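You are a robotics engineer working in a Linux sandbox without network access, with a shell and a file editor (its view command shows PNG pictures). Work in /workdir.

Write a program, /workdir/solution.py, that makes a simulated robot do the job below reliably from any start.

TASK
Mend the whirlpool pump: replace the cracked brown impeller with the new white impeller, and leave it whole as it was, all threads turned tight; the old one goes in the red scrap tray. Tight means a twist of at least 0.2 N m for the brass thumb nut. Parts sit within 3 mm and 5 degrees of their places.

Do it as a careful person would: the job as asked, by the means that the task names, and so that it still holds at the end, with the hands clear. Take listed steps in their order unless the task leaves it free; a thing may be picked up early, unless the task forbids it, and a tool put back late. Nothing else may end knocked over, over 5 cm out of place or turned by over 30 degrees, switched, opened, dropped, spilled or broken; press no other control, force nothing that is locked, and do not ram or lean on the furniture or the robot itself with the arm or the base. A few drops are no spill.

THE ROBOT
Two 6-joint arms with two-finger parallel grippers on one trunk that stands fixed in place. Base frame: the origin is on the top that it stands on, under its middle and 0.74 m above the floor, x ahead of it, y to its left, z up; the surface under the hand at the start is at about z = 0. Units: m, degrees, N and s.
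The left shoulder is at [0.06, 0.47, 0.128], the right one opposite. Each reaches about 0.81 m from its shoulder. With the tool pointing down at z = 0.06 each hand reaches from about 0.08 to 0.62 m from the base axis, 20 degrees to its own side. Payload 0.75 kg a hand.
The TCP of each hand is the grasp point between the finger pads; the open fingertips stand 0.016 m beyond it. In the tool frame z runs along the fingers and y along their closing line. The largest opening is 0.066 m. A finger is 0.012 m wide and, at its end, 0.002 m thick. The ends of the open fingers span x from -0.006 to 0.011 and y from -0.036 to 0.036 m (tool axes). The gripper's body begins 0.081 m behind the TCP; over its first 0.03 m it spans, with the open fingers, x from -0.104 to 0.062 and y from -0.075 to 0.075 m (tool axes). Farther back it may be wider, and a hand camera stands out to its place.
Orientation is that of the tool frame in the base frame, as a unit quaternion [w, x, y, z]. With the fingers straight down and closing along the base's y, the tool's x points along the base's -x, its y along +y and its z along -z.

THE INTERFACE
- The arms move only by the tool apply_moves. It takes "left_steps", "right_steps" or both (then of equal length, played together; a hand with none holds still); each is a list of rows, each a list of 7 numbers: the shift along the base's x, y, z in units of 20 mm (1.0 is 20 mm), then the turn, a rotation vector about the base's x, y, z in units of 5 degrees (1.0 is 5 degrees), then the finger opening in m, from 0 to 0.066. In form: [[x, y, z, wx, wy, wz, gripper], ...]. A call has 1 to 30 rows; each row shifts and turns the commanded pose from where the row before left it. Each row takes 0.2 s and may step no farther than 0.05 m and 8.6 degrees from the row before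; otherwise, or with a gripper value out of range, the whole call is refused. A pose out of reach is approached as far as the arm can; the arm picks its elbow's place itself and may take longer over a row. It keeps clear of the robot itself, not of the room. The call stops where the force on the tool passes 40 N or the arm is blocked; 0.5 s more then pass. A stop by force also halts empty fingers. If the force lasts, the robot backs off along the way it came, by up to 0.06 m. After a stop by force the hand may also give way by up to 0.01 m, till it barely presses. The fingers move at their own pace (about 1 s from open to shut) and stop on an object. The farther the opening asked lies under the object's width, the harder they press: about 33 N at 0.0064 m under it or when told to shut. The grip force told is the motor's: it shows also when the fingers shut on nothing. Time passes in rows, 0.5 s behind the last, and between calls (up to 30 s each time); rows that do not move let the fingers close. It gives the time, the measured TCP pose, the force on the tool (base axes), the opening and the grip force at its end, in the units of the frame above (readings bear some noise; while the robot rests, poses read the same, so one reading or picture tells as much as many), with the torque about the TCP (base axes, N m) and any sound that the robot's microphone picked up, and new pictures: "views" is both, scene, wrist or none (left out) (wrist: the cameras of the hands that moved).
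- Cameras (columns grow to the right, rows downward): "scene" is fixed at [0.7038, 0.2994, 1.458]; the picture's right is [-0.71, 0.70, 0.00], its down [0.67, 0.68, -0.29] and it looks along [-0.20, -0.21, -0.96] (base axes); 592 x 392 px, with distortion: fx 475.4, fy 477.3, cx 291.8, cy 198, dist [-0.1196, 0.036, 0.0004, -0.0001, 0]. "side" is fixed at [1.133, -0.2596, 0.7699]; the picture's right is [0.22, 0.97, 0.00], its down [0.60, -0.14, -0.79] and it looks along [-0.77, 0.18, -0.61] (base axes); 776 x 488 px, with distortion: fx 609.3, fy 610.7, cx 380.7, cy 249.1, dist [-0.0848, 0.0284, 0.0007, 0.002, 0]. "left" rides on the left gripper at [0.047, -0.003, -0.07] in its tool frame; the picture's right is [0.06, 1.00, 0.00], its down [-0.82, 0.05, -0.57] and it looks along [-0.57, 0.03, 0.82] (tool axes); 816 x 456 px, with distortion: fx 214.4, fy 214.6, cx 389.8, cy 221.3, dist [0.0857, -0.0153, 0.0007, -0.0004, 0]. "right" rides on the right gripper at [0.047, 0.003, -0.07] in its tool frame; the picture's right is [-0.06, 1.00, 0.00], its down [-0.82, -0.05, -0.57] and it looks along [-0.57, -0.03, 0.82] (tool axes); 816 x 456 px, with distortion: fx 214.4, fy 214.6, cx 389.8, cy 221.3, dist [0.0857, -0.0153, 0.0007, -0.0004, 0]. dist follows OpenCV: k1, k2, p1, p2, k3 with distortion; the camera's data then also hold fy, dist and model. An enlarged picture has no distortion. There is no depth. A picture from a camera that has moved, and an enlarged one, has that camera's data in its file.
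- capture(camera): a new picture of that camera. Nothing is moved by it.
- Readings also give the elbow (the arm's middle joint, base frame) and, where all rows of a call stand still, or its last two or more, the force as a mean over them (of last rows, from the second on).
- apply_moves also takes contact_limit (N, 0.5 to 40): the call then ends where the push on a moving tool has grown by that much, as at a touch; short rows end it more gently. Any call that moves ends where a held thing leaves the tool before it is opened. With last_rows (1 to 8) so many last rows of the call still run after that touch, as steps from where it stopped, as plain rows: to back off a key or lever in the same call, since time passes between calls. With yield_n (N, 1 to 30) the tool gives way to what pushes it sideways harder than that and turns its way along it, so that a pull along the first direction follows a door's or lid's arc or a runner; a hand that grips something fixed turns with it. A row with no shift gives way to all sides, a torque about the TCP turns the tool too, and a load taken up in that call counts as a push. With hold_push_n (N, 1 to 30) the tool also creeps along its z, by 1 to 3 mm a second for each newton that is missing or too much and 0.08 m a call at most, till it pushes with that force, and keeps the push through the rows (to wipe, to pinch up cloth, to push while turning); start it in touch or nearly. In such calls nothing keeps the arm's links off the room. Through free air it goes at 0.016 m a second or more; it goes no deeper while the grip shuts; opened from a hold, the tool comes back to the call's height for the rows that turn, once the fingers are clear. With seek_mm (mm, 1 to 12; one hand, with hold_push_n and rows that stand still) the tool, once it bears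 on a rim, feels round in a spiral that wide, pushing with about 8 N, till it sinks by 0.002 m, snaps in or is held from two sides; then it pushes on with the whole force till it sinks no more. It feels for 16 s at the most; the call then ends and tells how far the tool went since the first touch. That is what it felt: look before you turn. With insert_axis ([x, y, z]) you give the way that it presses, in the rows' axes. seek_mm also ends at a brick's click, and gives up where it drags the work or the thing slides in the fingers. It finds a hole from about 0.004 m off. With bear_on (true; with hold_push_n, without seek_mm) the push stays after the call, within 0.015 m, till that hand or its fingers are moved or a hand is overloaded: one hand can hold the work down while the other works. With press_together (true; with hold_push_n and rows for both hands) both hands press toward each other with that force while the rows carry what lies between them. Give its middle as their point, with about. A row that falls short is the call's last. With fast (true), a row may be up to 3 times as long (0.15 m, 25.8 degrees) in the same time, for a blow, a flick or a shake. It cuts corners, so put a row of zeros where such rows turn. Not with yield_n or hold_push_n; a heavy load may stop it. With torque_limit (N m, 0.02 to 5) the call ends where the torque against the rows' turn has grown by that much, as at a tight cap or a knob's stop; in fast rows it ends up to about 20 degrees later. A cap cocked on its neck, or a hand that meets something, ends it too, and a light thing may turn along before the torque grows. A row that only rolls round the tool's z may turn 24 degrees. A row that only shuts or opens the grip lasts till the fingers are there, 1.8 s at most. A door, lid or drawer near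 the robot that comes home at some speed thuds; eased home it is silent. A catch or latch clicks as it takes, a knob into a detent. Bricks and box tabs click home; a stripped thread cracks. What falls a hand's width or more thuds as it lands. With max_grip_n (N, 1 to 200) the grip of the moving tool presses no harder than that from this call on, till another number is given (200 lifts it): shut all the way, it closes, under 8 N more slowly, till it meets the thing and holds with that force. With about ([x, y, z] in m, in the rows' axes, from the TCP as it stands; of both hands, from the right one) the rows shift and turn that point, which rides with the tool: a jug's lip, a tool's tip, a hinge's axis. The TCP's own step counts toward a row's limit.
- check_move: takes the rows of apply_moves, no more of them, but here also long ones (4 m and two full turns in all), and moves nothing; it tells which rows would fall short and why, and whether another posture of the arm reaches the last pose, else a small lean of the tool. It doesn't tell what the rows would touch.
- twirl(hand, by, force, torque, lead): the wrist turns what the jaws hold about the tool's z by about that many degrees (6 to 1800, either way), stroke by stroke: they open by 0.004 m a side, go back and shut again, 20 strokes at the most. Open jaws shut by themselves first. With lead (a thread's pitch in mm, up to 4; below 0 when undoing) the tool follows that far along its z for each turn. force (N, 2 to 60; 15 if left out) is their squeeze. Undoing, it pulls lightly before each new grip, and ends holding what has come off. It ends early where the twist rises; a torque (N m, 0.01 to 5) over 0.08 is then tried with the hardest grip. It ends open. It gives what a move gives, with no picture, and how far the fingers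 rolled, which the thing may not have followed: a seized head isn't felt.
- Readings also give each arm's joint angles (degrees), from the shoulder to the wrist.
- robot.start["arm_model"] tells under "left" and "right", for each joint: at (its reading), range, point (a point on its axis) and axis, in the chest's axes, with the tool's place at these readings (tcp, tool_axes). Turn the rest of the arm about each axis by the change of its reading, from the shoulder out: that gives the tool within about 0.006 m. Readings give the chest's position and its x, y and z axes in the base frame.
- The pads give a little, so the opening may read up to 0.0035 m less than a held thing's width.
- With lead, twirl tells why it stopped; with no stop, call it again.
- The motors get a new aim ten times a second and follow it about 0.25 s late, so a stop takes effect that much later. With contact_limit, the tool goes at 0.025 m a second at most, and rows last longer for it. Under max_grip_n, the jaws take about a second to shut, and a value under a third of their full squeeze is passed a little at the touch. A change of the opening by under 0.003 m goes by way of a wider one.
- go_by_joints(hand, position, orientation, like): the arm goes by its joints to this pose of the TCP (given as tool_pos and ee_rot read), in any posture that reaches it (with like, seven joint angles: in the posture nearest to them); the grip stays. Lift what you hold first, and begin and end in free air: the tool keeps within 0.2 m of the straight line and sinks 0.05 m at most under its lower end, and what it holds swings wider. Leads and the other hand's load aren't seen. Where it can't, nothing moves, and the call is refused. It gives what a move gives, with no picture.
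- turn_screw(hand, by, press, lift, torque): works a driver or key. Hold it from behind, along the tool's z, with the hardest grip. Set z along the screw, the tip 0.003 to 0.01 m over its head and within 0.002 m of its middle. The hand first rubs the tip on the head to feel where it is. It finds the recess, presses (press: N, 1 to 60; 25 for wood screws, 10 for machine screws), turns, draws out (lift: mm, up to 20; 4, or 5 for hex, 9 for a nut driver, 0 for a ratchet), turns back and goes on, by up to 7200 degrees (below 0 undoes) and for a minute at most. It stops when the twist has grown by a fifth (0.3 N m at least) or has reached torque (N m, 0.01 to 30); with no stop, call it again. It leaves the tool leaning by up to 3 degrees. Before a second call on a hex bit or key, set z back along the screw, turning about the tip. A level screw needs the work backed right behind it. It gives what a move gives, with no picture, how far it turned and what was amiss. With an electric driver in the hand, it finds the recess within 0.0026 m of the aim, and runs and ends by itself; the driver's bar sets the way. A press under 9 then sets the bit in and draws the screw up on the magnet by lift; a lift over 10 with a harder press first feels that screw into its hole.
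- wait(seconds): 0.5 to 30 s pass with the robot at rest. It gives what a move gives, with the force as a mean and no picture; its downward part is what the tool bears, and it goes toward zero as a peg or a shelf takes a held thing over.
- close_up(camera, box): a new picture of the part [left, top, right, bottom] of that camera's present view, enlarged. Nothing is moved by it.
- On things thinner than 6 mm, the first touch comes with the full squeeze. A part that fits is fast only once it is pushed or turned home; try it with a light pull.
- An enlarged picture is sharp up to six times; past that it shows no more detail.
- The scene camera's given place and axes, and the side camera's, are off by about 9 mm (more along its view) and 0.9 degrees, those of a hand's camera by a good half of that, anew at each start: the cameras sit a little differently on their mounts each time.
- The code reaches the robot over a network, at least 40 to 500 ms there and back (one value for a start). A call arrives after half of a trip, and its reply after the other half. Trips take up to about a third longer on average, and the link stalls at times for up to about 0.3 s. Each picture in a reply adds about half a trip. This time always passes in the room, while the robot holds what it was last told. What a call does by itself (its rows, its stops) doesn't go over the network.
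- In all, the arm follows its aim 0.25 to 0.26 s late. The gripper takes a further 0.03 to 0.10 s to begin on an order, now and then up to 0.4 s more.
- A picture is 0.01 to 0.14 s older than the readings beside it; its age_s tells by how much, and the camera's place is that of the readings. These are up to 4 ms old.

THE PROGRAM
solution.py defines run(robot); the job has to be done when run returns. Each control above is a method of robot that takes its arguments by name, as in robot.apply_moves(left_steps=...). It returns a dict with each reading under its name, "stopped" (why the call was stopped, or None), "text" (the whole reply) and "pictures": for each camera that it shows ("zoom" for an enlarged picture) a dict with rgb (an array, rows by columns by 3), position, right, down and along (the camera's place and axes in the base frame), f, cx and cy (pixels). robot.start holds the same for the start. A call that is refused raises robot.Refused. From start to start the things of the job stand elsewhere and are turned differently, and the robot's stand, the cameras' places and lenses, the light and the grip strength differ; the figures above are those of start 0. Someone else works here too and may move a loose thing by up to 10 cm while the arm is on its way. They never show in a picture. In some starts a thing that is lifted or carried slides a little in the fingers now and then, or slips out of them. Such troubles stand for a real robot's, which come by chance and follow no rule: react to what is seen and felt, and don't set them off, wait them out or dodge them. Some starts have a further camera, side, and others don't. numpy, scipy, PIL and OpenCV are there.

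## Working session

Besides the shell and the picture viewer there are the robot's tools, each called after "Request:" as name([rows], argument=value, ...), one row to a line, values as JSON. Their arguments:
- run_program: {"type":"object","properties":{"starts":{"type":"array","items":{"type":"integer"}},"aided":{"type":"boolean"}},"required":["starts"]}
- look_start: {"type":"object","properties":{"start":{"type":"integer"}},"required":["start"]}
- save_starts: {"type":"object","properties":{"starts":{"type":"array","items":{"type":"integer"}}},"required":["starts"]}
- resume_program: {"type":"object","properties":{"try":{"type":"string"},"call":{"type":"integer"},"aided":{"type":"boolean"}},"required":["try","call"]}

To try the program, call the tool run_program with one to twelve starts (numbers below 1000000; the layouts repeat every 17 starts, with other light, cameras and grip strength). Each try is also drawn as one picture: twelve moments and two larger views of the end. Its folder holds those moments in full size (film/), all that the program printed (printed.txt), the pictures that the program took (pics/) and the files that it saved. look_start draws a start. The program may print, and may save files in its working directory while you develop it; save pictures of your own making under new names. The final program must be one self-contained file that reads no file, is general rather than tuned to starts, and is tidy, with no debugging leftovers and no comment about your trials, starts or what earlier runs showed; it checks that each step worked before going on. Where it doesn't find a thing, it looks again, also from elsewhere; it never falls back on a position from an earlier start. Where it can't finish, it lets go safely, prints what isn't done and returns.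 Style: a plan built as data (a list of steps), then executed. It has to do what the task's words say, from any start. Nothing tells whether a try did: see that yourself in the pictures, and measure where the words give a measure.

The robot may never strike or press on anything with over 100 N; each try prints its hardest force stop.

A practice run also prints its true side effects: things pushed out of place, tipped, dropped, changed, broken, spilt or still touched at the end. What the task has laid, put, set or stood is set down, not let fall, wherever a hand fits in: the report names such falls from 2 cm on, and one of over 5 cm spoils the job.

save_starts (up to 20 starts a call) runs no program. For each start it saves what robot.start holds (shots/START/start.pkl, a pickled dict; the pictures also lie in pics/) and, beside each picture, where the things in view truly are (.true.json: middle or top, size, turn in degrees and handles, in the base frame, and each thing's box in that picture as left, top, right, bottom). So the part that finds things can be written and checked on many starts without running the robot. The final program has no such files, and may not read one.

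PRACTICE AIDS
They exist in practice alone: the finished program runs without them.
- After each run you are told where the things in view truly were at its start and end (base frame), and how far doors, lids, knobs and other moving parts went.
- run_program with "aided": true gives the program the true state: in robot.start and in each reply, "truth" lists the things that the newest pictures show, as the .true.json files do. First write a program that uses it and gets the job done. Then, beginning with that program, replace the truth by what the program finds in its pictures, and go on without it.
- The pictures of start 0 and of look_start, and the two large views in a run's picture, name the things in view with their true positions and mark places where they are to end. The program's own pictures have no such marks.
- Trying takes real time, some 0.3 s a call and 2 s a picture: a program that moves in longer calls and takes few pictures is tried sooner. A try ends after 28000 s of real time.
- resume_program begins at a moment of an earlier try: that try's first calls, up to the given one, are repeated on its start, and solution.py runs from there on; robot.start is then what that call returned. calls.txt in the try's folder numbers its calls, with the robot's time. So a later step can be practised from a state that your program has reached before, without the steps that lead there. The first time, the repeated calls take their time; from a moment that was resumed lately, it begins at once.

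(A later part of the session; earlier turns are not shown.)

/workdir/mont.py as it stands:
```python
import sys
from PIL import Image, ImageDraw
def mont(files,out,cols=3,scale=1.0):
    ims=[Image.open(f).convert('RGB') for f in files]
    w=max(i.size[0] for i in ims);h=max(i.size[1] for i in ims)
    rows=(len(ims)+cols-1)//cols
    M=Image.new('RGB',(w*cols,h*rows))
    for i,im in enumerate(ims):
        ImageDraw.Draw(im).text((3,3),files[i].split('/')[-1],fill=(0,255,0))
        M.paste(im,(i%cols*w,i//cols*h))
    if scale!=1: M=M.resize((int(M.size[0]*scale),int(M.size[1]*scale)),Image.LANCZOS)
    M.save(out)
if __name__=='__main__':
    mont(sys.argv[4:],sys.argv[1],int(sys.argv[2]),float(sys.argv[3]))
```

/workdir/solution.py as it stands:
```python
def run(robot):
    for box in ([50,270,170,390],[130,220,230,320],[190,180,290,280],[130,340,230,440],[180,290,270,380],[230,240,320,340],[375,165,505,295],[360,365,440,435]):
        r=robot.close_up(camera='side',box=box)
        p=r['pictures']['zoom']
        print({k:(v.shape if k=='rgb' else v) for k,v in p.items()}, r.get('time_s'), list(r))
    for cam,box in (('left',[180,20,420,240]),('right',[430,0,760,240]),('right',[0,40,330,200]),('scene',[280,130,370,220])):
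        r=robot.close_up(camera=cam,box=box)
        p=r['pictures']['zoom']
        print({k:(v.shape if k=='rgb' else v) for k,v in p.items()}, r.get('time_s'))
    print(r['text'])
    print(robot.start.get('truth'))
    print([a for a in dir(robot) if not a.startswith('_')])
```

View /workdir/pics/a.png

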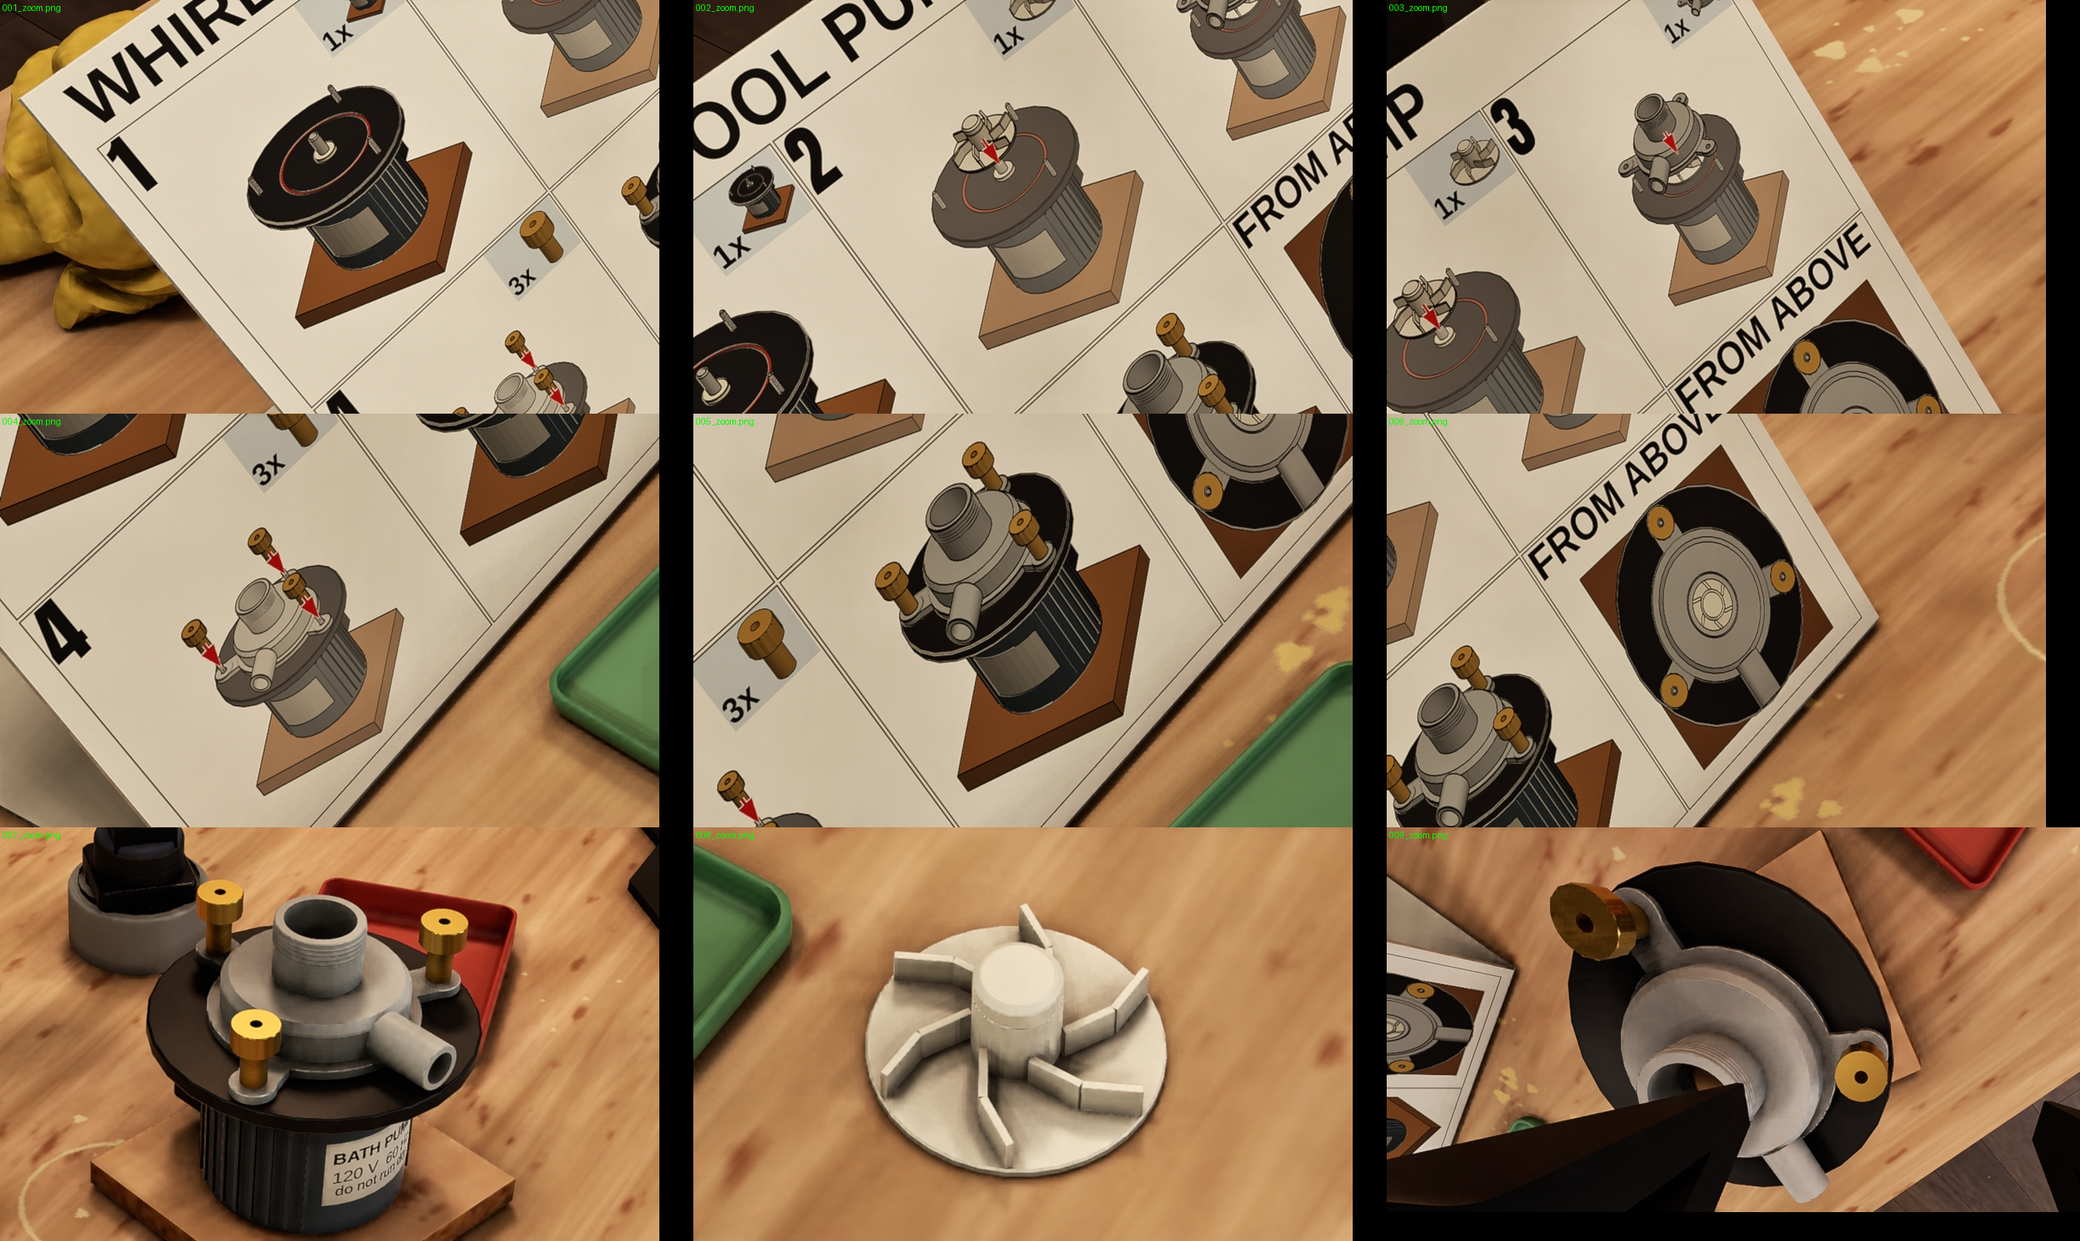

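```bash
cd /workdir; python3 -c "
from PIL import Image
a=Image.open('runs/002_start0/pics/001_zoom.png').crop((280,80,500,290)).resize((880,840),Image.LANCZOS)
b=Image.open('runs/002_start0/pics/002_zoom.png').crop((270,100,490,310)).resize((880,840),Image.LANCZOS)
M=Image.new('RGB',(1760,840));M.paste(a,(0,0));M.paste(b,(880,0));M.save('pics/a.png')
"
```

```text
(no output)
```

View /workdir/pics/a.png

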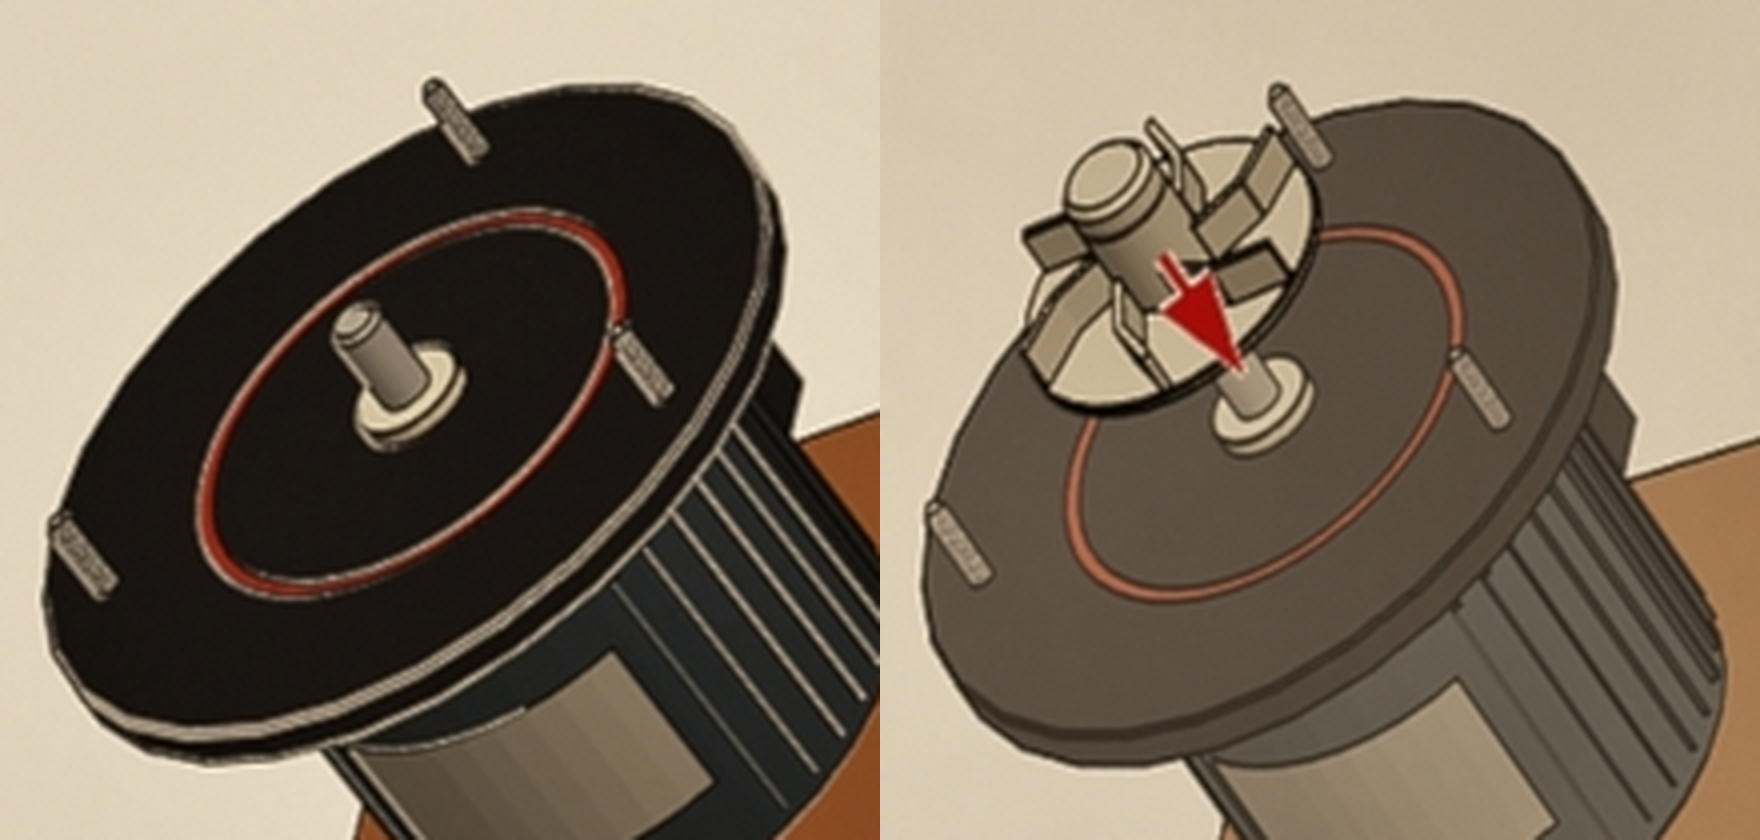

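```bash
cd /workdir; cat > reach.py <<'E'
import json,glob,pickle,numpy as np,sys
def truth(s):
    t={}
    for f in glob.glob(f'shots/{s}/pics/*.true.json'):
        for th in json.load(open(f))['things']:
            if 'foot_top_z' in th: t[(th['name'],tuple(th['centre']))]=th
    return list(t.values())
if __name__=='__main__':
  for s in range(17):
    st=pickle.load(open(f'shots/{s}/start.pkl','rb'))
    am=st['arm_model']
    sh={h:np.array(am[h]['point'][1])+st['chest position'] for h in am}
    o=[]
    for th in sorted(truth(s),key=lambda t:t['name']):
        if th['name'].split()[0] in('brass','new','red') or 'motor' in th['name']:
            d=[np.linalg.norm(np.array(th['centre'][:2])-sh[h][:2]) for h in('left','right')]
            o.append(f"{th['name'][:3]} {d[0]:.3f}/{d[1]:.3f}")
    print(s,sh['left'].round(3),' '.join(o))
E
python3 reach.py
```

```text
0 [0.06  0.47  0.128] bra 0.503/0.495 bra 0.569/0.540 bra 0.423/0.622 new 0.756/0.625 pum 0.495/0.556 red 0.312/0.631
1 [0.06  0.47  0.128] bra 0.480/0.531 bra 0.549/0.581 bra 0.403/0.659 new 0.738/0.547 pum 0.475/0.595 red 0.277/0.663
2 [0.06  0.47  0.128] bra 0.579/0.425 bra 0.584/0.525 bra 0.457/0.543 new 0.455/0.729 pum 0.533/0.502 red 0.270/0.670
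3 [0.06  0.47  0.128] bra 0.624/0.399 bra 0.537/0.527 bra 0.513/0.450 new 0.706/0.555 pum 0.547/0.461 red 0.312/0.628
4 [0.06  0.47  0.128] bra 0.440/0.570 bra 0.331/0.626 bra 0.472/0.480 new 0.242/0.749 pum 0.409/0.555 red 0.761/0.244
5 [0.06  0.47  0.128] bra 0.517/0.553 bra 0.591/0.622 bra 0.445/0.681 new 0.760/0.563 pum 0.516/0.623 red 0.239/0.701
6 [0.06  0.47  0.128] bra 0.610/0.341 bra 0.605/0.413 bra 0.485/0.468 new 0.722/0.482 pum 0.558/0.411
7 [0.06  0.47  0.128] bra 0.474/0.534 bra 0.579/0.531 bra 0.448/0.650 new 0.697/0.579 pum 0.501/0.574 red 0.326/0.616
8 [0.06  0.47  0.128] bra 0.648/0.419 bra 0.583/0.547 bra 0.526/0.472 new 0.839/0.478 pum 0.575/0.483 red 0.323/0.622
9 [0.06  0.47  0.128] bra 0.640/0.365 bra 0.572/0.491 bra 0.519/0.443 new 0.849/0.509 pum 0.566/0.437
10 [0.06  0.47  0.128] bra 0.478/0.548 bra 0.566/0.581 bra 0.425/0.673 new 0.755/0.564 pum 0.489/0.604 red 0.260/0.680
11 [0.06  0.47  0.128] bra 0.486/0.484 bra 0.564/0.491 bra 0.420/0.602 new 0.794/0.509 pum 0.489/0.528 red 0.231/0.709
12 [0.06  0.47  0.128] bra 0.497/0.518 bra 0.419/0.532 bra 0.565/0.400 new 0.341/0.676 pum 0.492/0.476 red 0.725/0.280
13 [0.06  0.47  0.128] bra 0.567/0.383 bra 0.598/0.421 bra 0.458/0.509 new 0.665/0.587 pum 0.536/0.440 red 0.218/0.724
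14 [0.06  0.47  0.128] bra 0.617/0.329 bra 0.638/0.372 bra 0.503/0.455 new 0.737/0.641 pum 0.580/0.388 red 0.539/0.603
15 [0.06  0.47  0.128] bra 0.479/0.558 bra 0.445/0.512 bra 0.579/0.431 new 0.248/0.820 pum 0.501/0.490 red 0.742/0.293
16 [0.06  0.47  0.128] bra 0.633/0.390 bra 0.573/0.516 bra 0.509/0.466 new 0.663/0.636 pum 0.561/0.461 red 0.255/0.685
```

```bash
cd /workdir; mkdir -p exp; cat > exp/lib0.py <<'E'
import numpy as np, pickle
from scipy.spatial.transform import Rotation as Rot
np.set_printoptions(precision=4,suppress=True,linewidth=200)
def quat(q): return Rot.from_quat([q[1],q[2],q[3],q[0]])
DOWN=Rot.from_matrix(np.diag([-1.,1,-1]))
def down(yaw): return Rot.from_euler('z',yaw,degrees=True)*DOWN
class A:
    def __init__(s,robot,h):
        s.r=robot;s.h=h;s.upd(robot.start);s.cp=s.p.copy();s.cR=s.R;s.g=0.066
    def upd(s,r):
        s.last=r
        s.p=np.array(r[s.h+'_tool_pos']);s.R=quat(r[s.h+'_ee_rot']);s.w=r[s.h+'_width'];s.f=np.array(r[s.h+'_force'])
    def rows(s,p,R,g=None,step=0.03,n=None):
        d=np.array(p)-s.cp;w=(R*s.cR.inv()).as_rotvec(degrees=True)
        if g is not None:s.g=g
        n=n or int(max(1,np.ceil(np.linalg.norm(d)/step),np.ceil(np.linalg.norm(w)/7)))
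        s.cp=np.array(p,float);s.cR=R
        return [[*map(float,d/n/0.02),*map(float,w/n/5),s.g]]*n
    def go(s,p=None,R=None,g=None,step=0.03,n=None,tag='',**k):
        rows=s.rows(s.cp if p is None else p,s.cR if R is None else R,g,step,n)
        r=s.r.apply_moves(**{s.h+'_steps':rows},**k);s.upd(r);s.log(tag);return r
    def log(s,tag=''):
        r=s.last
        print(tag,s.h[0],'t',r['time_s'],'p',s.p,'err mm',((s.p-s.cp)*1000).round(1),'rot',(s.R*s.cR.inv()).as_rotvec(degrees=True).round(1),'w',s.w,'gf',r[s.h+'_grasp_force'],'F',s.f,'T',r[s.h+'_wrist_torque'],r['stopped'])
    def settle(s,p,R,k=3):
        for i in range(k):
            s.go(s.cp+(np.array(p)-s.p),(R*s.R.inv())*s.cR,tag=' settle');print('     off',((s.p-p)*1000).round(1),(s.R*R.inv()).as_rotvec(degrees=True).round(1))
def tr(r,name):
    return [(t['centre'],t['yaw'],t['tilt']) for t in r.get('truth',[]) if name in t['name'] and 'yaw' in t]
E
cat exp/lib0.py > solution.py; cat >> solution.py <<'E'
def run(robot):
    L=A(robot,'left');R=A(robot,'right')
    R.go([0.15,-0.25,0.33],tag='park')
    p=np.array([0.283,0.111,0.26]);Q=down(0)
    r=L.go(p,Q,tag='hover',views='wrist');print(r['text'])
    L.settle(p,Q)
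    robot.capture(camera='left')
    for g in (0.045,0.026,0.0):
        L.go(g=g,tag='g',views='wrist')
        robot.close_up(camera='left',box=[300,140,480,260])
    L.go(g=0.066)
    p=np.array([0.283,0.111,0.215])
    L.go(L.cp+[0,0,-0.045]);L.settle(p,Q)
    robot.capture(camera='left')
    robot.close_up(camera='side',box=[400,100,560,260])
    for d in (0.0005,0.0005,0.0005,0.0005,0.001,0.001,0.001,-0.001,-0.001,-0.001,-0.001,-0.001,-0.001):
        L.go(L.cp+[d,0,0],tag='x')
    for d in (0.001,0.001,0.001,0.001,-0.001,-0.001,-0.001,-0.001,-0.001,-0.001):
        L.go(L.cp+[0,0,d],tag='z')
E
```

```text
(no output)
```

Request:
run_program(starts=[0], aided=true)

```text
start 0: the program ran to its end; ended at 52 s after 42 calls; force stops 0; side effects: none; picture: runs/003_start0/film.png
truly, at the start (base frame, m): pump motor middle [0.295, 0.034, 0.081], turned 119.0 degrees; pump cover middle [0.295, 0.034, 0.167], turned 119.0 degrees; new white impeller middle [0.561, -0.096, 0.016], turned -178.0 degrees; brass thumb nut middle [0.227, -0.004, 0.16], turned 119.0 degrees; brass thumb nut middle [0.354, -0.017, 0.16], turned 119.0 degrees; brass thumb nut middle [0.283, 0.111, 0.16], turned 119.0 degrees; cracked brown impeller middle [0.295, 0.034, 0.155], turned 119.0 degrees; red scrap tray middle [0.098, 0.16, 0.015], turned 150.0 degrees; pump leaflet middle [0.378, -0.398, 0.133], turned 140.0 degrees; green spares tray middle [0.516, -0.248, 0.007], turned 135.0 degrees
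truly, at the end (base frame, m): pump motor middle [0.295, 0.034, 0.081], turned 119.0 degrees; pump cover middle [0.295, 0.034, 0.167], turned 119.0 degrees; new white impeller middle [0.561, -0.096, 0.016], turned -178.0 degrees; brass thumb nut middle [0.227, -0.004, 0.16], turned 119.0 degrees; brass thumb nut middle [0.354, -0.017, 0.16], turned 119.0 degrees; brass thumb nut middle [0.283, 0.111, 0.16], turned 119.0 degrees; cracked brown impeller middle [0.295, 0.034, 0.155], turned 119.0 degrees; scrap top [0.098, 0.16, 0.004], turned 150.0 degrees; red scrap tray middle [0.098, 0.16, 0.015], turned 150.0 degrees; pump leaflet middle [0.378, -0.398, 0.133], turned 140.0 degrees
.7] rot [ 0.3  0.5 -0. ] w 0.0658 gf 0.1 F [-0.1 -0.2 -2.6] T [-0.18, -0.11, -0.01] None
x l t 32.5 p [0.2844 0.1124 0.2172] err mm [-2.8  0.7 -4.9] rot [ 0.3  0.5 -0. ] w 0.0658 gf 0.1 F [-4.1  5.2 -5.9] T [-0.19, -0.14, 0.03] None
x l t 33.7 p [0.2854 0.1127 0.2176] err mm [-0.8  1.  -4.5] rot [ 0.3  0.5 -0. ] w 0.0658 gf 0.1 F [ 0.4  2.5 -3.7] T [-0.09, -0.06, -0.03] None
x l t 34.8 p [0.2854 0.1127 0.2178] err mm [ 0.2  1.  -4.3] rot [0.3 0.5 0.1] w 0.0658 gf 0.1 F [ 1.3 -1.7 -2.1] T [-0.07, -0.06, 0.01] None
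x l t 36.0 p [0.2849 0.1125 0.218 ] err mm [ 0.7  0.8 -4.1] rot [0.3 0.3 0.2] w 0.0658 gf 0.0 F [ 4.1 -3.9  0.2] T [-0.05, -0.01, -0.03] None
x l t 37.1 p [0.2844 0.1122 0.218 ] err mm [ 1.2  0.5 -4.1] rot [0.3 0.3 0.2] w 0.0658 gf 0.0 F [ 3.1 -4.6  1. ] T [-0.04, -0.05, -0.04] None
x l t 38.3 p [0.2836 0.112  0.2177] err mm [ 1.4  0.3 -4.4] rot [0.3 0.5 0.2] w 0.0658 gf 0.0 F [  7.3 -12.3   5.2] T [0.21, 0.14, 0.01] None
x l t 39.5 p [0.2824 0.1116 0.2176] err mm [ 1.2 -0.1 -4.5] rot [0.3 0.5 0.2] w 0.0658 gf 0.1 F [  6.6 -10.    3.5] T [0.08, 0.06, 0.01] None
z l t 40.6 p [0.2823 0.1117 0.2176] err mm [ 1.1 -0.  -5.5] rot [0.3 0.5 0.2] w 0.0658 gf 0.0 F [ 5.9 -9.2  1.6] T [-0.14, -0.1, -0.01] None
z l t 41.9 p [0.2819 0.1121 0.2178] err mm [ 0.7  0.4 -6.3] rot [0.3 0.5 0.2] w 0.0658 gf 0.0 F [ 4.  -6.3 -0.8] T [-0.23, -0.13, -0.02] None
z l t 43.1 p [0.2818 0.1122 0.218 ] err mm [ 0.6  0.5 -7.1] rot [0.3 0.5 0.2] w 0.0658 gf 0.0 F [ 2.  -4.5 -1.9] T [-0.25, -0.12, -0.03] None
z l t 44.2 p [0.2813 0.1128 0.2184] err mm [ 0.1  1.1 -7.7] rot [0.6 0.6 0.2] w 0.0658 gf 0.0 F [ 0.6 -1.1 -4.7] T [-0.22, -0.11, 0.0] None
z l t 45.5 p [0.2813 0.1129 0.2187] err mm [ 0.1  1.2 -6.4] rot [0.6 0.6 0.2] w 0.0658 gf 0.0 F [ 1.3 -2.7 -2.1] T [-0.02, 0.01, 0.02] None
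z l t 46.8 p [0.2816 0.1124 0.2188] err mm [ 0.4  0.7 -5.3] rot [0.3 0.5 0.2] w 0.0658 gf 0.1 F [ 4.7 -7.4  3.1] T [0.18, 0.14, -0.02] None
z l t 48.0 p [0.2818 0.112  0.2188] err mm [ 0.6  0.3 -4.3] rot [0.3 0.5 0.2] w 0.0658 gf 0.0 F [ 4.7 -7.1  3. ] T [0.21, 0.16, -0.02] None
z l t 49.1 p [0.2819 0.1119 0.2184] err mm [ 0.7  0.2 -3.7] rot [0.2 0.3 0.2] w 0.0658 gf 0.0 F [  7.  -10.3   5.8] T [0.25, 0.12, 0.03] None
z l t 50.4 p [0.2819 0.1118 0.2179] err mm [ 0.7  0.1 -3.2] rot [0.2 0.3 0.2] w 0.0658 gf 0.0 F [  6.4 -10.4   4.9] T [0.27, 0.13, -0.03] None
z l t 51.6 p [0.2817 0.1118 0.2175] err mm [ 0.5  0.1 -2.6] rot [0.2 0.3 0.2] w 0.0658 gf 0.1 F [  6.8 -10.2   5.6] T [0.23, 0.16, -0.04] None
```

```bash
cd /workdir; d=$(ls -d runs/* | tail -1); cat $d/printed.txt; ls $d/pics | grep png
```

```text
park r t 2.3 p [ 0.1517 -0.2477  0.3347] err mm [1.7 2.3 4.7] rot [ 0.3 -0.1 -0. ] w 0.0661 gf 0.0 F [3.6 8.1 7.2] T [0.22, -0.08, 0.02] None
hover l t 3.7 p [0.2807 0.1113 0.265 ] err mm [-2.3  0.3  5. ] rot [-0.3 -0.1 -0.3] w 0.066 gf 0.0 F [ 0.2 -2.8  6. ] T [0.21, 0.02, 0.03] None
time_s: 3.7
left_tool_pos: [0.2807, 0.1113, 0.265]
left_ee_rot: [0.001, 0.003, 1.0, -0.003]
left_force: [0.2, -2.8, 6.0]
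left_wrist_torque: [0.21, 0.02, 0.03]
left_width: 0.066
left_grasp_force: 0.0
left_joint angles: [58.4, 13.0, 0.0, 65.9, 0.1, 100.7, 58.1]
left_elbow: [0.1223, 0.3615, 0.4064]
right_tool_pos: [0.1506, -0.2481, 0.3344]
right_ee_rot: [-0.003, -0.002, 1.0, -0.004]
right_force: [4.3, 7.7, 6.4]
right_wrist_torque: [0.25, -0.03, 0.02]
right_width: 0.0661
right_grasp_force: 0.1
right_joint angles: [67.6, -18.8, 0.0, 88.7, 0.2, 110.6, 67.4]
right_elbow: [0.043, -0.5092, 0.4307]
left joints allow a turn about the tool's z of: [230.0, -110.0]
chest position: [-0.0, -0.0, 0.1279]
chest axes: [[1.0, 0.0, 0.0], [0.0, 1.0, 0.0], [0.0, 0.0, 1.0]]
 settle l t 5.1 p [0.2828 0.1109 0.2595] err mm [-2.5  0.2  4.5] rot [-0.7 -0.3 -0.1] w 0.066 gf 0.0 F [ 0.7 -1.6  6.2] T [0.17, 0.19, 0.01] None
     off [-0.2 -0.1 -0.5] [-0.3 -0.2  0.2]
 settle l t 6.2 p [0.2835 0.1111 0.2564] err mm [-2.   0.3  0.9] rot [-0.5 -0.1  0. ] w 0.066 gf 0.0 F [-5.5  8.  -3.8] T [-0.23, -0.17, 0.02] None
     off [ 0.5  0.1 -3.6] [0.2 0.2 0.1]
 settle l t 7.5 p [0.2833 0.1119 0.258 ] err mm [-1.7  1.2 -1.1] rot [-0.1  0.1  0.1] w 0.066 gf 0.0 F [-6.5 11.8 -8. ] T [-0.29, -0.01, -0.03] None
     off [ 0.3  0.9 -2. ] [0.3 0.2 0.1]
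g l t 9.5 p [0.2835 0.1121 0.2583] err mm [-1.5  1.4 -0.8] rot [-0.   0.1  0.1] w 0.0448 gf 0.0 F [-6.7 11.1 -8. ] T [-0.28, 0.0, -0.03] None
g l t 11.9 p [0.2837 0.1123 0.2584] err mm [-1.3  1.6 -0.7] rot [0.1 0.  0.1] w 0.0257 gf 0.2 F [-7.  11.4 -8. ] T [-0.27, -0.05, -0.04] None
g l t 14.5 p [0.2835 0.1119 0.2587] err mm [-1.5  1.2 -0.4] rot [-0.   0.1  0.1] w 0.0 gf 25.4 F [-6.1  6.9 -5.5] T [-0.05, -0.17, 0.07] None
 l t 18.1 p [0.2838 0.1119 0.2589] err mm [-1.2  1.2 -0.2] rot [-0.   0.   0.1] w 0.0658 gf 0.1 F [-2.2  5.2 -3.6] T [-0.22, 0.0, 0.0] None
 l t 19.6 p [0.2848 0.11   0.2107] err mm [-0.2 -0.7 -3.4] rot [0.6 0.2 0.1] w 0.0658 gf 0.0 F [  8.1 -11.    3.9] T [0.11, 0.22, 0.0] None
 settle l t 20.7 p [0.2835 0.111  0.213 ] err mm [ 0.3 -0.7 -5.4] rot [0.7 0.5 0.2] w 0.0658 gf 0.0 F [  9.5 -14.7   5. ] T [0.27, 0.06, -0.02] None
     off [ 0.5  0.  -2. ] [0.1 0.2 0.1]
 settle l t 21.9 p [0.2835 0.111  0.2133] err mm [ 0.8 -0.7 -7.1] rot [ 0.7  0.6 -0.1] w 0.0658 gf 0.1 F [  6.4 -10.4   1.8] T [0.04, 0.01, -0.03] None
     off [ 0.5  0.  -1.7] [ 0.   0.1 -0.3]
 settle l t 23.0 p [0.2833 0.1115 0.215 ] err mm [ 1.1 -0.2 -7.1] rot [ 0.5  0.6 -0. ] w 0.0658 gf 0.1 F [  6.6 -11.3   0.9] T [-0.07, -0.05, -0.02] None
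     off [0.3 0.5 0. ] [-0.2  0.   0.1]
x l t 25.5 p [0.2831 0.1117 0.2153] err mm [ 0.4 -0.  -6.8] rot [ 0.5  0.6 -0. ] w 0.0658 gf 0.1 F [ 4.8 -8.   0.6] T [-0.07, -0.06, -0.01] None
x l t 26.6 p [0.2831 0.1117 0.2155] err mm [-0.1 -0.  -6.6] rot [ 0.5  0.6 -0. ] w 0.0658 gf 0.0 F [ 4.7 -7.7  0.9] T [-0.04, -0.05, 0.0] None
x l t 27.8 p [0.2828 0.1118 0.2155] err mm [-0.9  0.1 -6.6] rot [ 0.5  0.6 -0. ] w 0.0658 gf 0.0 F [ 1.7 -3.6 -3.2] T [-0.2, -0.12, 0.01] None
x l t 29.0 p [0.2828 0.1118 0.2158] err mm [-1.4  0.1 -6.3] rot [ 0.3  0.5 -0. ] w 0.0658 gf 0.1 F [ 1.5 -3.1 -2.9] T [-0.2, -0.15, 0.0] None
x l t 30.2 p [0.2838 0.1122 0.2161] err mm [-1.4  0.5 -6. ] rot [ 0.3  0.5 -0. ] w 0.0658 gf 0.1 F [ 1.1 -0.7 -3.1] T [-0.09, -0.07, 0.01] None
x l t 31.4 p [0.2844 0.1126 0.2164] err mm [-1.8  0.9 -5.7] rot [ 0.3  0.5 -0. ] w 0.0658 gf 0.1 F [-0.1 -0.2 -2.6] T [-0.18, -0.11, -0.01] None
x l t 32.5 p [0.2844 0.1124 0.2172] err mm [-2.8  0.7 -4.9] rot [ 0.3  0.5 -0. ] w 0.0658 gf 0.1 F [-4.1  5.2 -5.9] T [-0.19, -0.14, 0.03] None
x l t 33.7 p [0.2854 0.1127 0.2176] err mm [-0.8  1.  -4.5] rot [ 0.3  0.5 -0. ] w 0.0658 gf 0.1 F [ 0.4  2.5 -3.7] T [-0.09, -0.06, -0.03] None
x l t 34.8 p [0.2854 0.1127 0.2178] err mm [ 0.2  1.  -4.3] rot [0.3 0.5 0.1] w 0.0658 gf 0.1 F [ 1.3 -1.7 -2.1] T [-0.07, -0.06, 0.01] None
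x l t 36.0 p [0.2849 0.1125 0.218 ] err mm [ 0.7  0.8 -4.1] rot [0.3 0.3 0.2] w 0.0658 gf 0.0 F [ 4.1 -3.9  0.2] T [-0.05, -0.01, -0.03] None
x l t 37.1 p [0.2844 0.1122 0.218 ] err mm [ 1.2  0.5 -4.1] rot [0.3 0.3 0.2] w 0.0658 gf 0.0 F [ 3.1 -4.6  1. ] T [-0.04, -0.05, -0.04] None
x l t 38.3 p [0.2836 0.112  0.2177] err mm [ 1.4  0.3 -4.4] rot [0.3 0.5 0.2] w 0.0658 gf 0.0 F [  7.3 -12.3   5.2] T [0.21, 0.14, 0.01] None
x l t 39.5 p [0.2824 0.1116 0.2176] err mm [ 1.2 -0.1 -4.5] rot [0.3 0.5 0.2] w 0.0658 gf 0.1 F [  6.6 -10.    3.5] T [0.08, 0.06, 0.01] None
z l t 40.6 p [0.2823 0.1117 0.2176] err mm [ 1.1 -0.  -5.5] rot [0.3 0.5 0.2] w 0.0658 gf 0.0 F [ 5.9 -9.2  1.6] T [-0.14, -0.1, -0.01] None
z l t 41.9 p [0.2819 0.1121 0.2178] err mm [ 0.7  0.4 -6.3] rot [0.3 0.5 0.2] w 0.0658 gf 0.0 F [ 4.  -6.3 -0.8] T [-0.23, -0.13, -0.02] None
z l t 43.1 p [0.2818 0.1122 0.218 ] err mm [ 0.6  0.5 -7.1] rot [0.3 0.5 0.2] w 0.0658 gf 0.0 F [ 2.  -4.5 -1.9] T [-0.25, -0.12, -0.03] None
z l t 44.2 p [0.2813 0.1128 0.2184] err mm [ 0.1  1.1 -7.7] rot [0.6 0.6 0.2] w 0.0658 gf 0.0 F [ 0.6 -1.1 -4.7] T [-0.22, -0.11, 0.0] None
z l t 45.5 p [0.2813 0.1129 0.2187] err mm [ 0.1  1.2 -6.4] rot [0.6 0.6 0.2] w 0.0658 gf 0.0 F [ 1.3 -2.7 -2.1] T [-0.02, 0.01, 0.02] None
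z l t 46.8 p [0.2816 0.1124 0.2188] err mm [ 0.4  0.7 -5.3] rot [0.3 0.5 0.2] w 0.0658 gf 0.1 F [ 4.7 -7.4  3.1] T [0.18, 0.14, -0.02] None
z l t 48.0 p [0.2818 0.112  0.2188] err mm [ 0.6  0.3 -4.3] rot [0.3 0.5 0.2] w 0.0658 gf 0.0 F [ 4.7 -7.1  3. ] T [0.21, 0.16, -0.02] None
z l t 49.1 p [0.2819 0.1119 0.2184] err mm [ 0.7  0.2 -3.7] rot [0.2 0.3 0.2] w 0.0658 gf 0.0 F [  7.  -10.3   5.8] T [0.25, 0.12, 0.03] None
z l t 50.4 p [0.2819 0.1118 0.2179] err mm [ 0.7  0.1 -3.2] rot [0.2 0.3 0.2] w 0.0658 gf 0.0 F [  6.4 -10.4   4.9] T [0.27, 0.13, -0.03] None
z l t 51.6 p [0.2817 0.1118 0.2175] err mm [ 0.5  0.1 -2.6] rot [0.2 0.3 0.2] w 0.0658 gf 0.1 F [  6.8 -10.2   5.6] T [0.23, 0.16, -0.04] None
000_left.png
000_right.png
000_scene.png
000_side.png
002_left.png
007_left.png
008_left.png
009_zoom.png
010_left.png
012_zoom.png
013_left.png
014_zoom.png
021_left.png
023_zoom.png
```

```bash
cd /workdir; d=$(ls -d runs/* | tail -1)/pics; python3 mont.py pics/a.png 2 1 $d/007_left.png $d/021_left.png $d/009_zoom.png $d/012_zoom.png $d/014_zoom.png $d/023_zoom.png
```

```text
(no output)
```

View /workdir/pics/a.png

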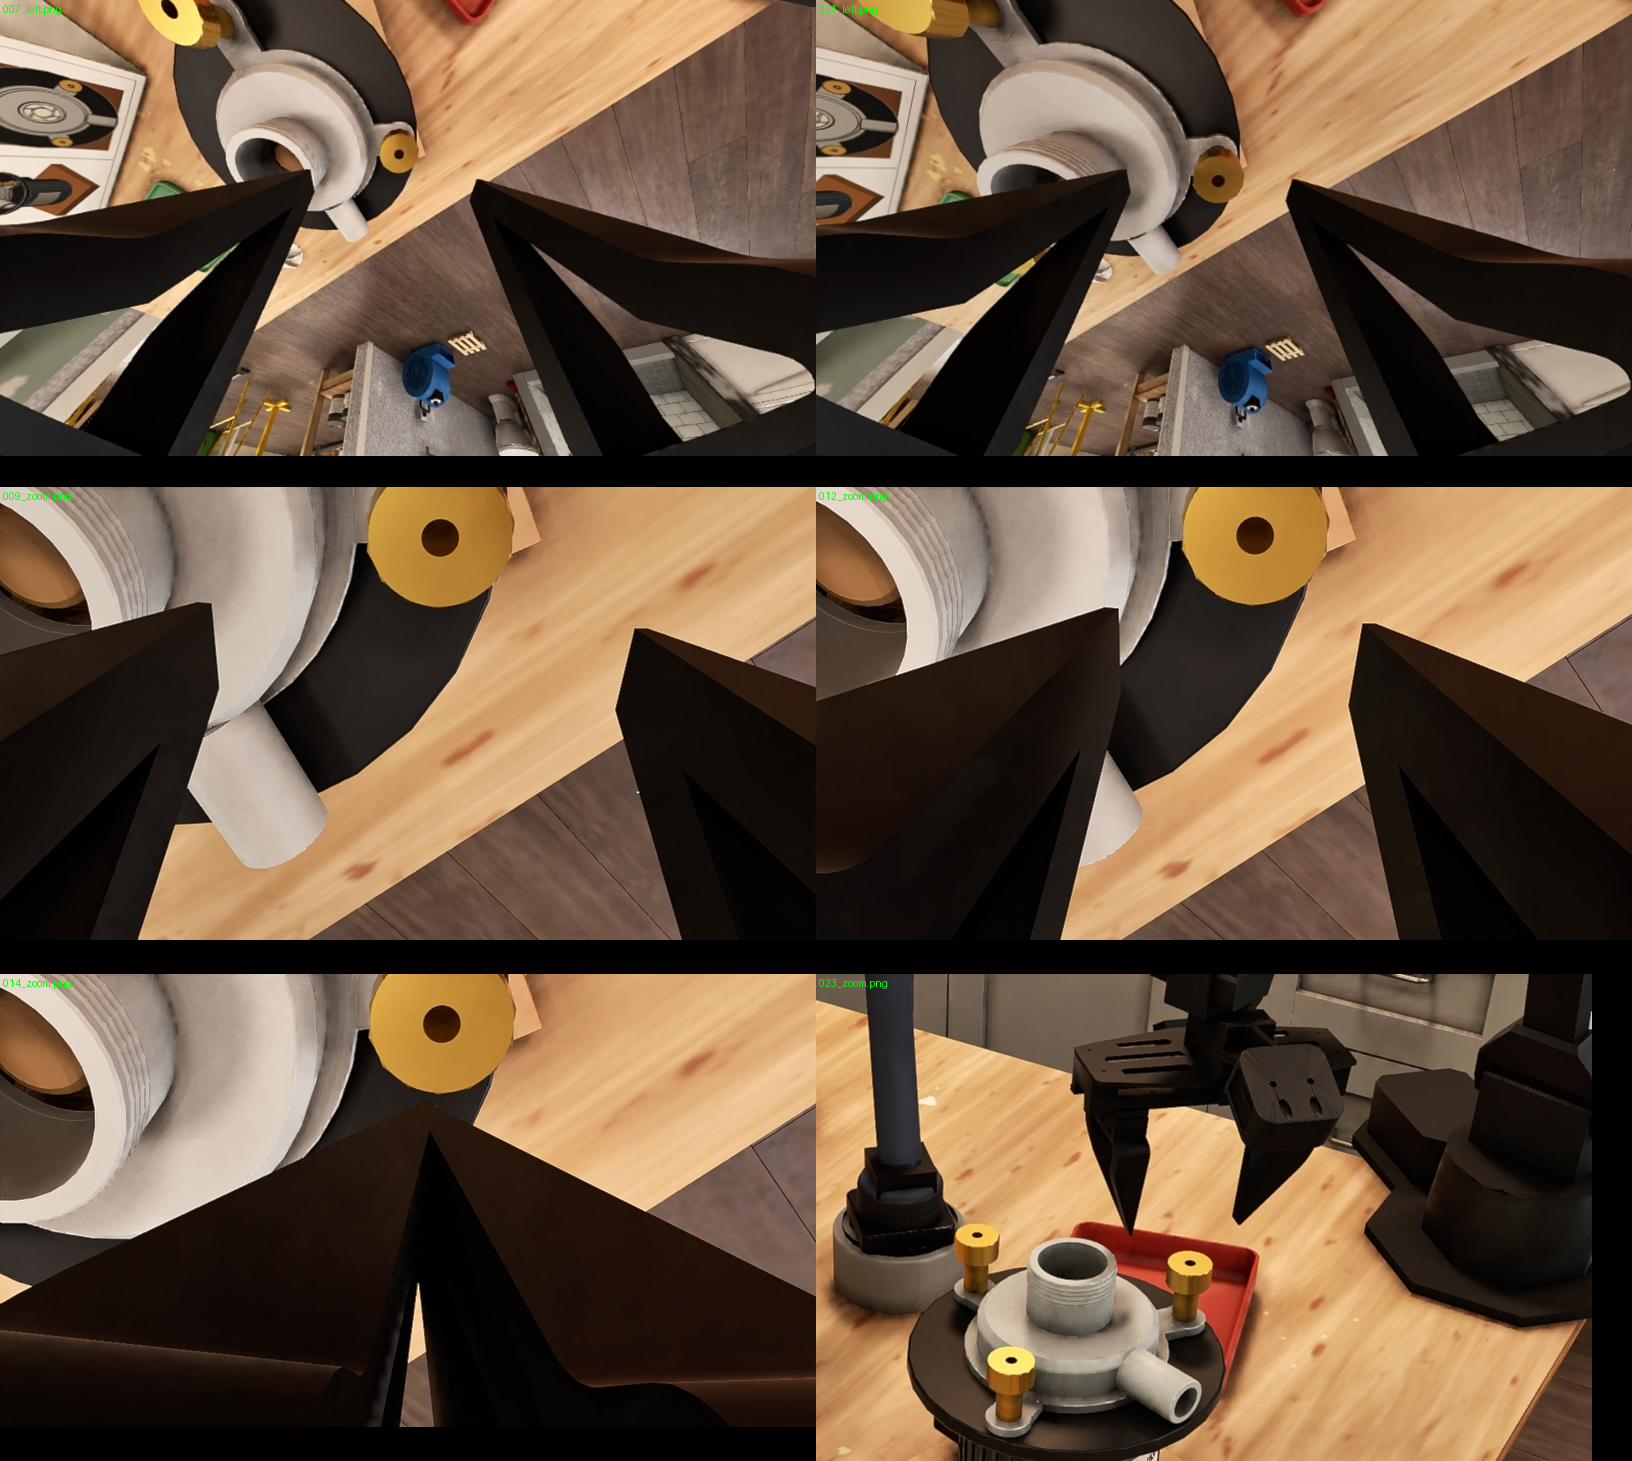

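```bash
cd /workdir; cat exp/lib0.py > solution.py; cat >> solution.py <<'E'
def run(robot):
    L=A(robot,'left');R=A(robot,'right')
    R.go([0.15,-0.25,0.33],tag='park')
    p=np.array([0.286,0.113,0.22]);Q=down(0)
    r=L.go(p,Q,g=0.046,tag='hover')
    p=np.array([0.286,0.113,0.18])
    L.go(p,step=0.01,contact_limit=15);L.settle(p,Q,1)
    robot.close_up(camera='left',box=[300,140,480,260])
    robot.close_up(camera='side',box=[420,140,540,260])
    r=L.go(g=0.0,tag='grip');print(r['text'])
    robot.close_up(camera='left',box=[300,140,480,260])
    for k in range(6):
        r=robot.twirl(hand='left',by=-360,lead=-1.0,force=30);L.upd(r);L.log('twirl');print([l for l in r['text'].split('\n') if not l.startswith(('left_','right_','chest','time'))], [k for k in r if not k.startswith(('left_','right_'))])
        r=robot.close_up(camera='side',box=[420,140,540,260]);print(tr(r,'nut'))
        robot.close_up(camera='left',box=[300,140,480,260])
E
```

```text
(no output)
```

Request:
run_program(starts=[0], aided=true)

```text
start 0: the program ran to its end; ended at 226 s after 26 calls; force stops 0; side effects: none; picture: runs/004_start0/film.png
truly, at the start (base frame, m): pump motor middle [0.295, 0.034, 0.081], turned 119.0 degrees; pump cover middle [0.295, 0.034, 0.167], turned 119.0 degrees; new white impeller middle [0.561, -0.096, 0.016], turned -178.0 degrees; brass thumb nut middle [0.227, -0.004, 0.16], turned 119.0 degrees; brass thumb nut middle [0.354, -0.017, 0.16], turned 119.0 degrees; brass thumb nut middle [0.283, 0.111, 0.16], turned 119.0 degrees; cracked brown impeller middle [0.295, 0.034, 0.155], turned 119.0 degrees; red scrap tray middle [0.098, 0.16, 0.015], turned 150.0 degrees; pump leaflet middle [0.378, -0.398, 0.133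], turned 140.0 degrees; green spares tray middle [0.516, -0.248, 0.007], turned 135.0 degrees
truly, at the end (base frame, m): pump motor middle [0.295, 0.034, 0.081], turned 119.0 degrees; pump cover middle [0.295, 0.034, 0.167], turned 119.0 degrees; new white impeller middle [0.561, -0.096, 0.016], turned -178.0 degrees; brass thumb nut middle [0.227, -0.004, 0.16], turned 119.0 degrees; brass thumb nut middle [0.354, -0.018, 0.16], turned 119.0 degrees; brass thumb nut middle [0.283, 0.111, 0.161], turned -73.0 degrees; cracked brown impeller middle [0.295, 0.034, 0.155], turned 119.0 degrees; scrap top [0.098, 0.16, 0.004], turned 150.0 degrees; red scrap tray middle [0.098, 0.16, 0.015], turned 150.0 degrees; pump leaflet middle [0.378, -0.398, 0.133], turned 140.0 degrees
([0.283, 0.111, 0.16], -66.0, 0)]
twirl l t 176.0 p [0.2871 0.1172 0.178 ] err mm [-0.2  5.1  1.4] rot [ 0.9  0.6 89.5] w 0.0662 gf 0.1 F [-0.3 -0.3 -1.3] T [-0.2, 0.0, 0.0] None
['fingers rolled: -354.0', 'strokes: 5'] ['stopped', 'text', 'time_s', 'chest position', 'chest axes', 'fingers rolled', 'strokes', 'truth', 'pictures']
[([0.227, -0.004, 0.16], 119.0, 0), ([0.354, -0.018, 0.16], 119.0, 0), ([0.283, 0.111, 0.161], -73.0, 0)]
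twirl l t 211.4 p [0.2874 0.1179 0.2134] err mm [ 0.1  5.8 36.8] rot [  2.    0.2 112. ] w 0.0662 gf 0.0 F [-3.2  5.9 -6.8] T [-0.25, -0.06, -0.03] the force on the tool changed by as much as was asked; the commanded pose is now the measured one
['stopped: the force on the tool changed by as much as was asked; the commanded pose is now the measured one', 'fingers rolled: 0.0', 'strokes: 0'] ['stopped', 'text', 'time_s', 'chest position', 'chest axes', 'fingers rolled', 'strokes', 'truth', 'pictures']
[([0.227, -0.004, 0.16], 119.0, 0), ([0.354, -0.018, 0.16], 119.0, 0), ([0.283, 0.111, 0.161], -73.0, 0)]
twirl l t 216.1 p [0.2874 0.1175 0.2147] err mm [ 0.1  5.4 38.1] rot [  2.    0.4 112. ] w 0.0 gf 25.9 F [-3.3  4.  -3.7] T [0.01, -0.14, 0.01] the jaws are shut, and hold nothing
['fingers rolled: 0.0', 'strokes: 0', 'stopped: the jaws are shut, and hold nothing'] ['stopped', 'text', 'time_s', 'chest position', 'chest axes', 'fingers rolled', 'strokes', 'truth', 'pictures']
[([0.227, -0.004, 0.16], 119.0, 0), ([0.354, -0.018, 0.16], 119.0, 0), ([0.283, 0.111, 0.161], -73.0, 0)]
twirl l t 219.9 p [0.2876 0.1173 0.2152] err mm [ 0.3  5.2 38.6] rot [  1.9   0.4 112. ] w 0.0 gf 26.3 F [-1.   0.  -1.1] T [0.06, -0.05, 0.0] the jaws are shut, and hold nothing
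['fingers rolled: 0.0', 'strokes: 0', 'stopped: the jaws are shut, and hold nothing'] ['stopped', 'text', 'time_s', 'chest position', 'chest axes', 'fingers rolled', 'strokes', 'truth', 'pictures']
[([0.227, -0.004, 0.16], 119.0, 0), ([0.354, -0.018, 0.16], 119.0, 0), ([0.283, 0.111, 0.161], -73.0, 0)]
twirl l t 224.0 p [0.2878 0.1173 0.2156] err mm [ 0.5  5.2 39. ] rot [  1.7   0.4 111.9] w 0.0 gf 25.7 F [ 0.  -1.  -0.9] T [0.1, -0.04, 0.02] the jaws are shut, and hold nothing
['fingers rolled: 0.0', 'strokes: 0', 'stopped: the jaws are shut, and hold nothing'] ['stopped', 'text', 'time_s', 'chest position', 'chest axes', 'fingers rolled', 'strokes', 'truth', 'pictures']
[([0.227, -0.004, 0.16], 119.0, 0), ([0.354, -0.018, 0.16], 119.0, 0), ([0.283, 0.111, 0.161], -73.0, 0)]
```

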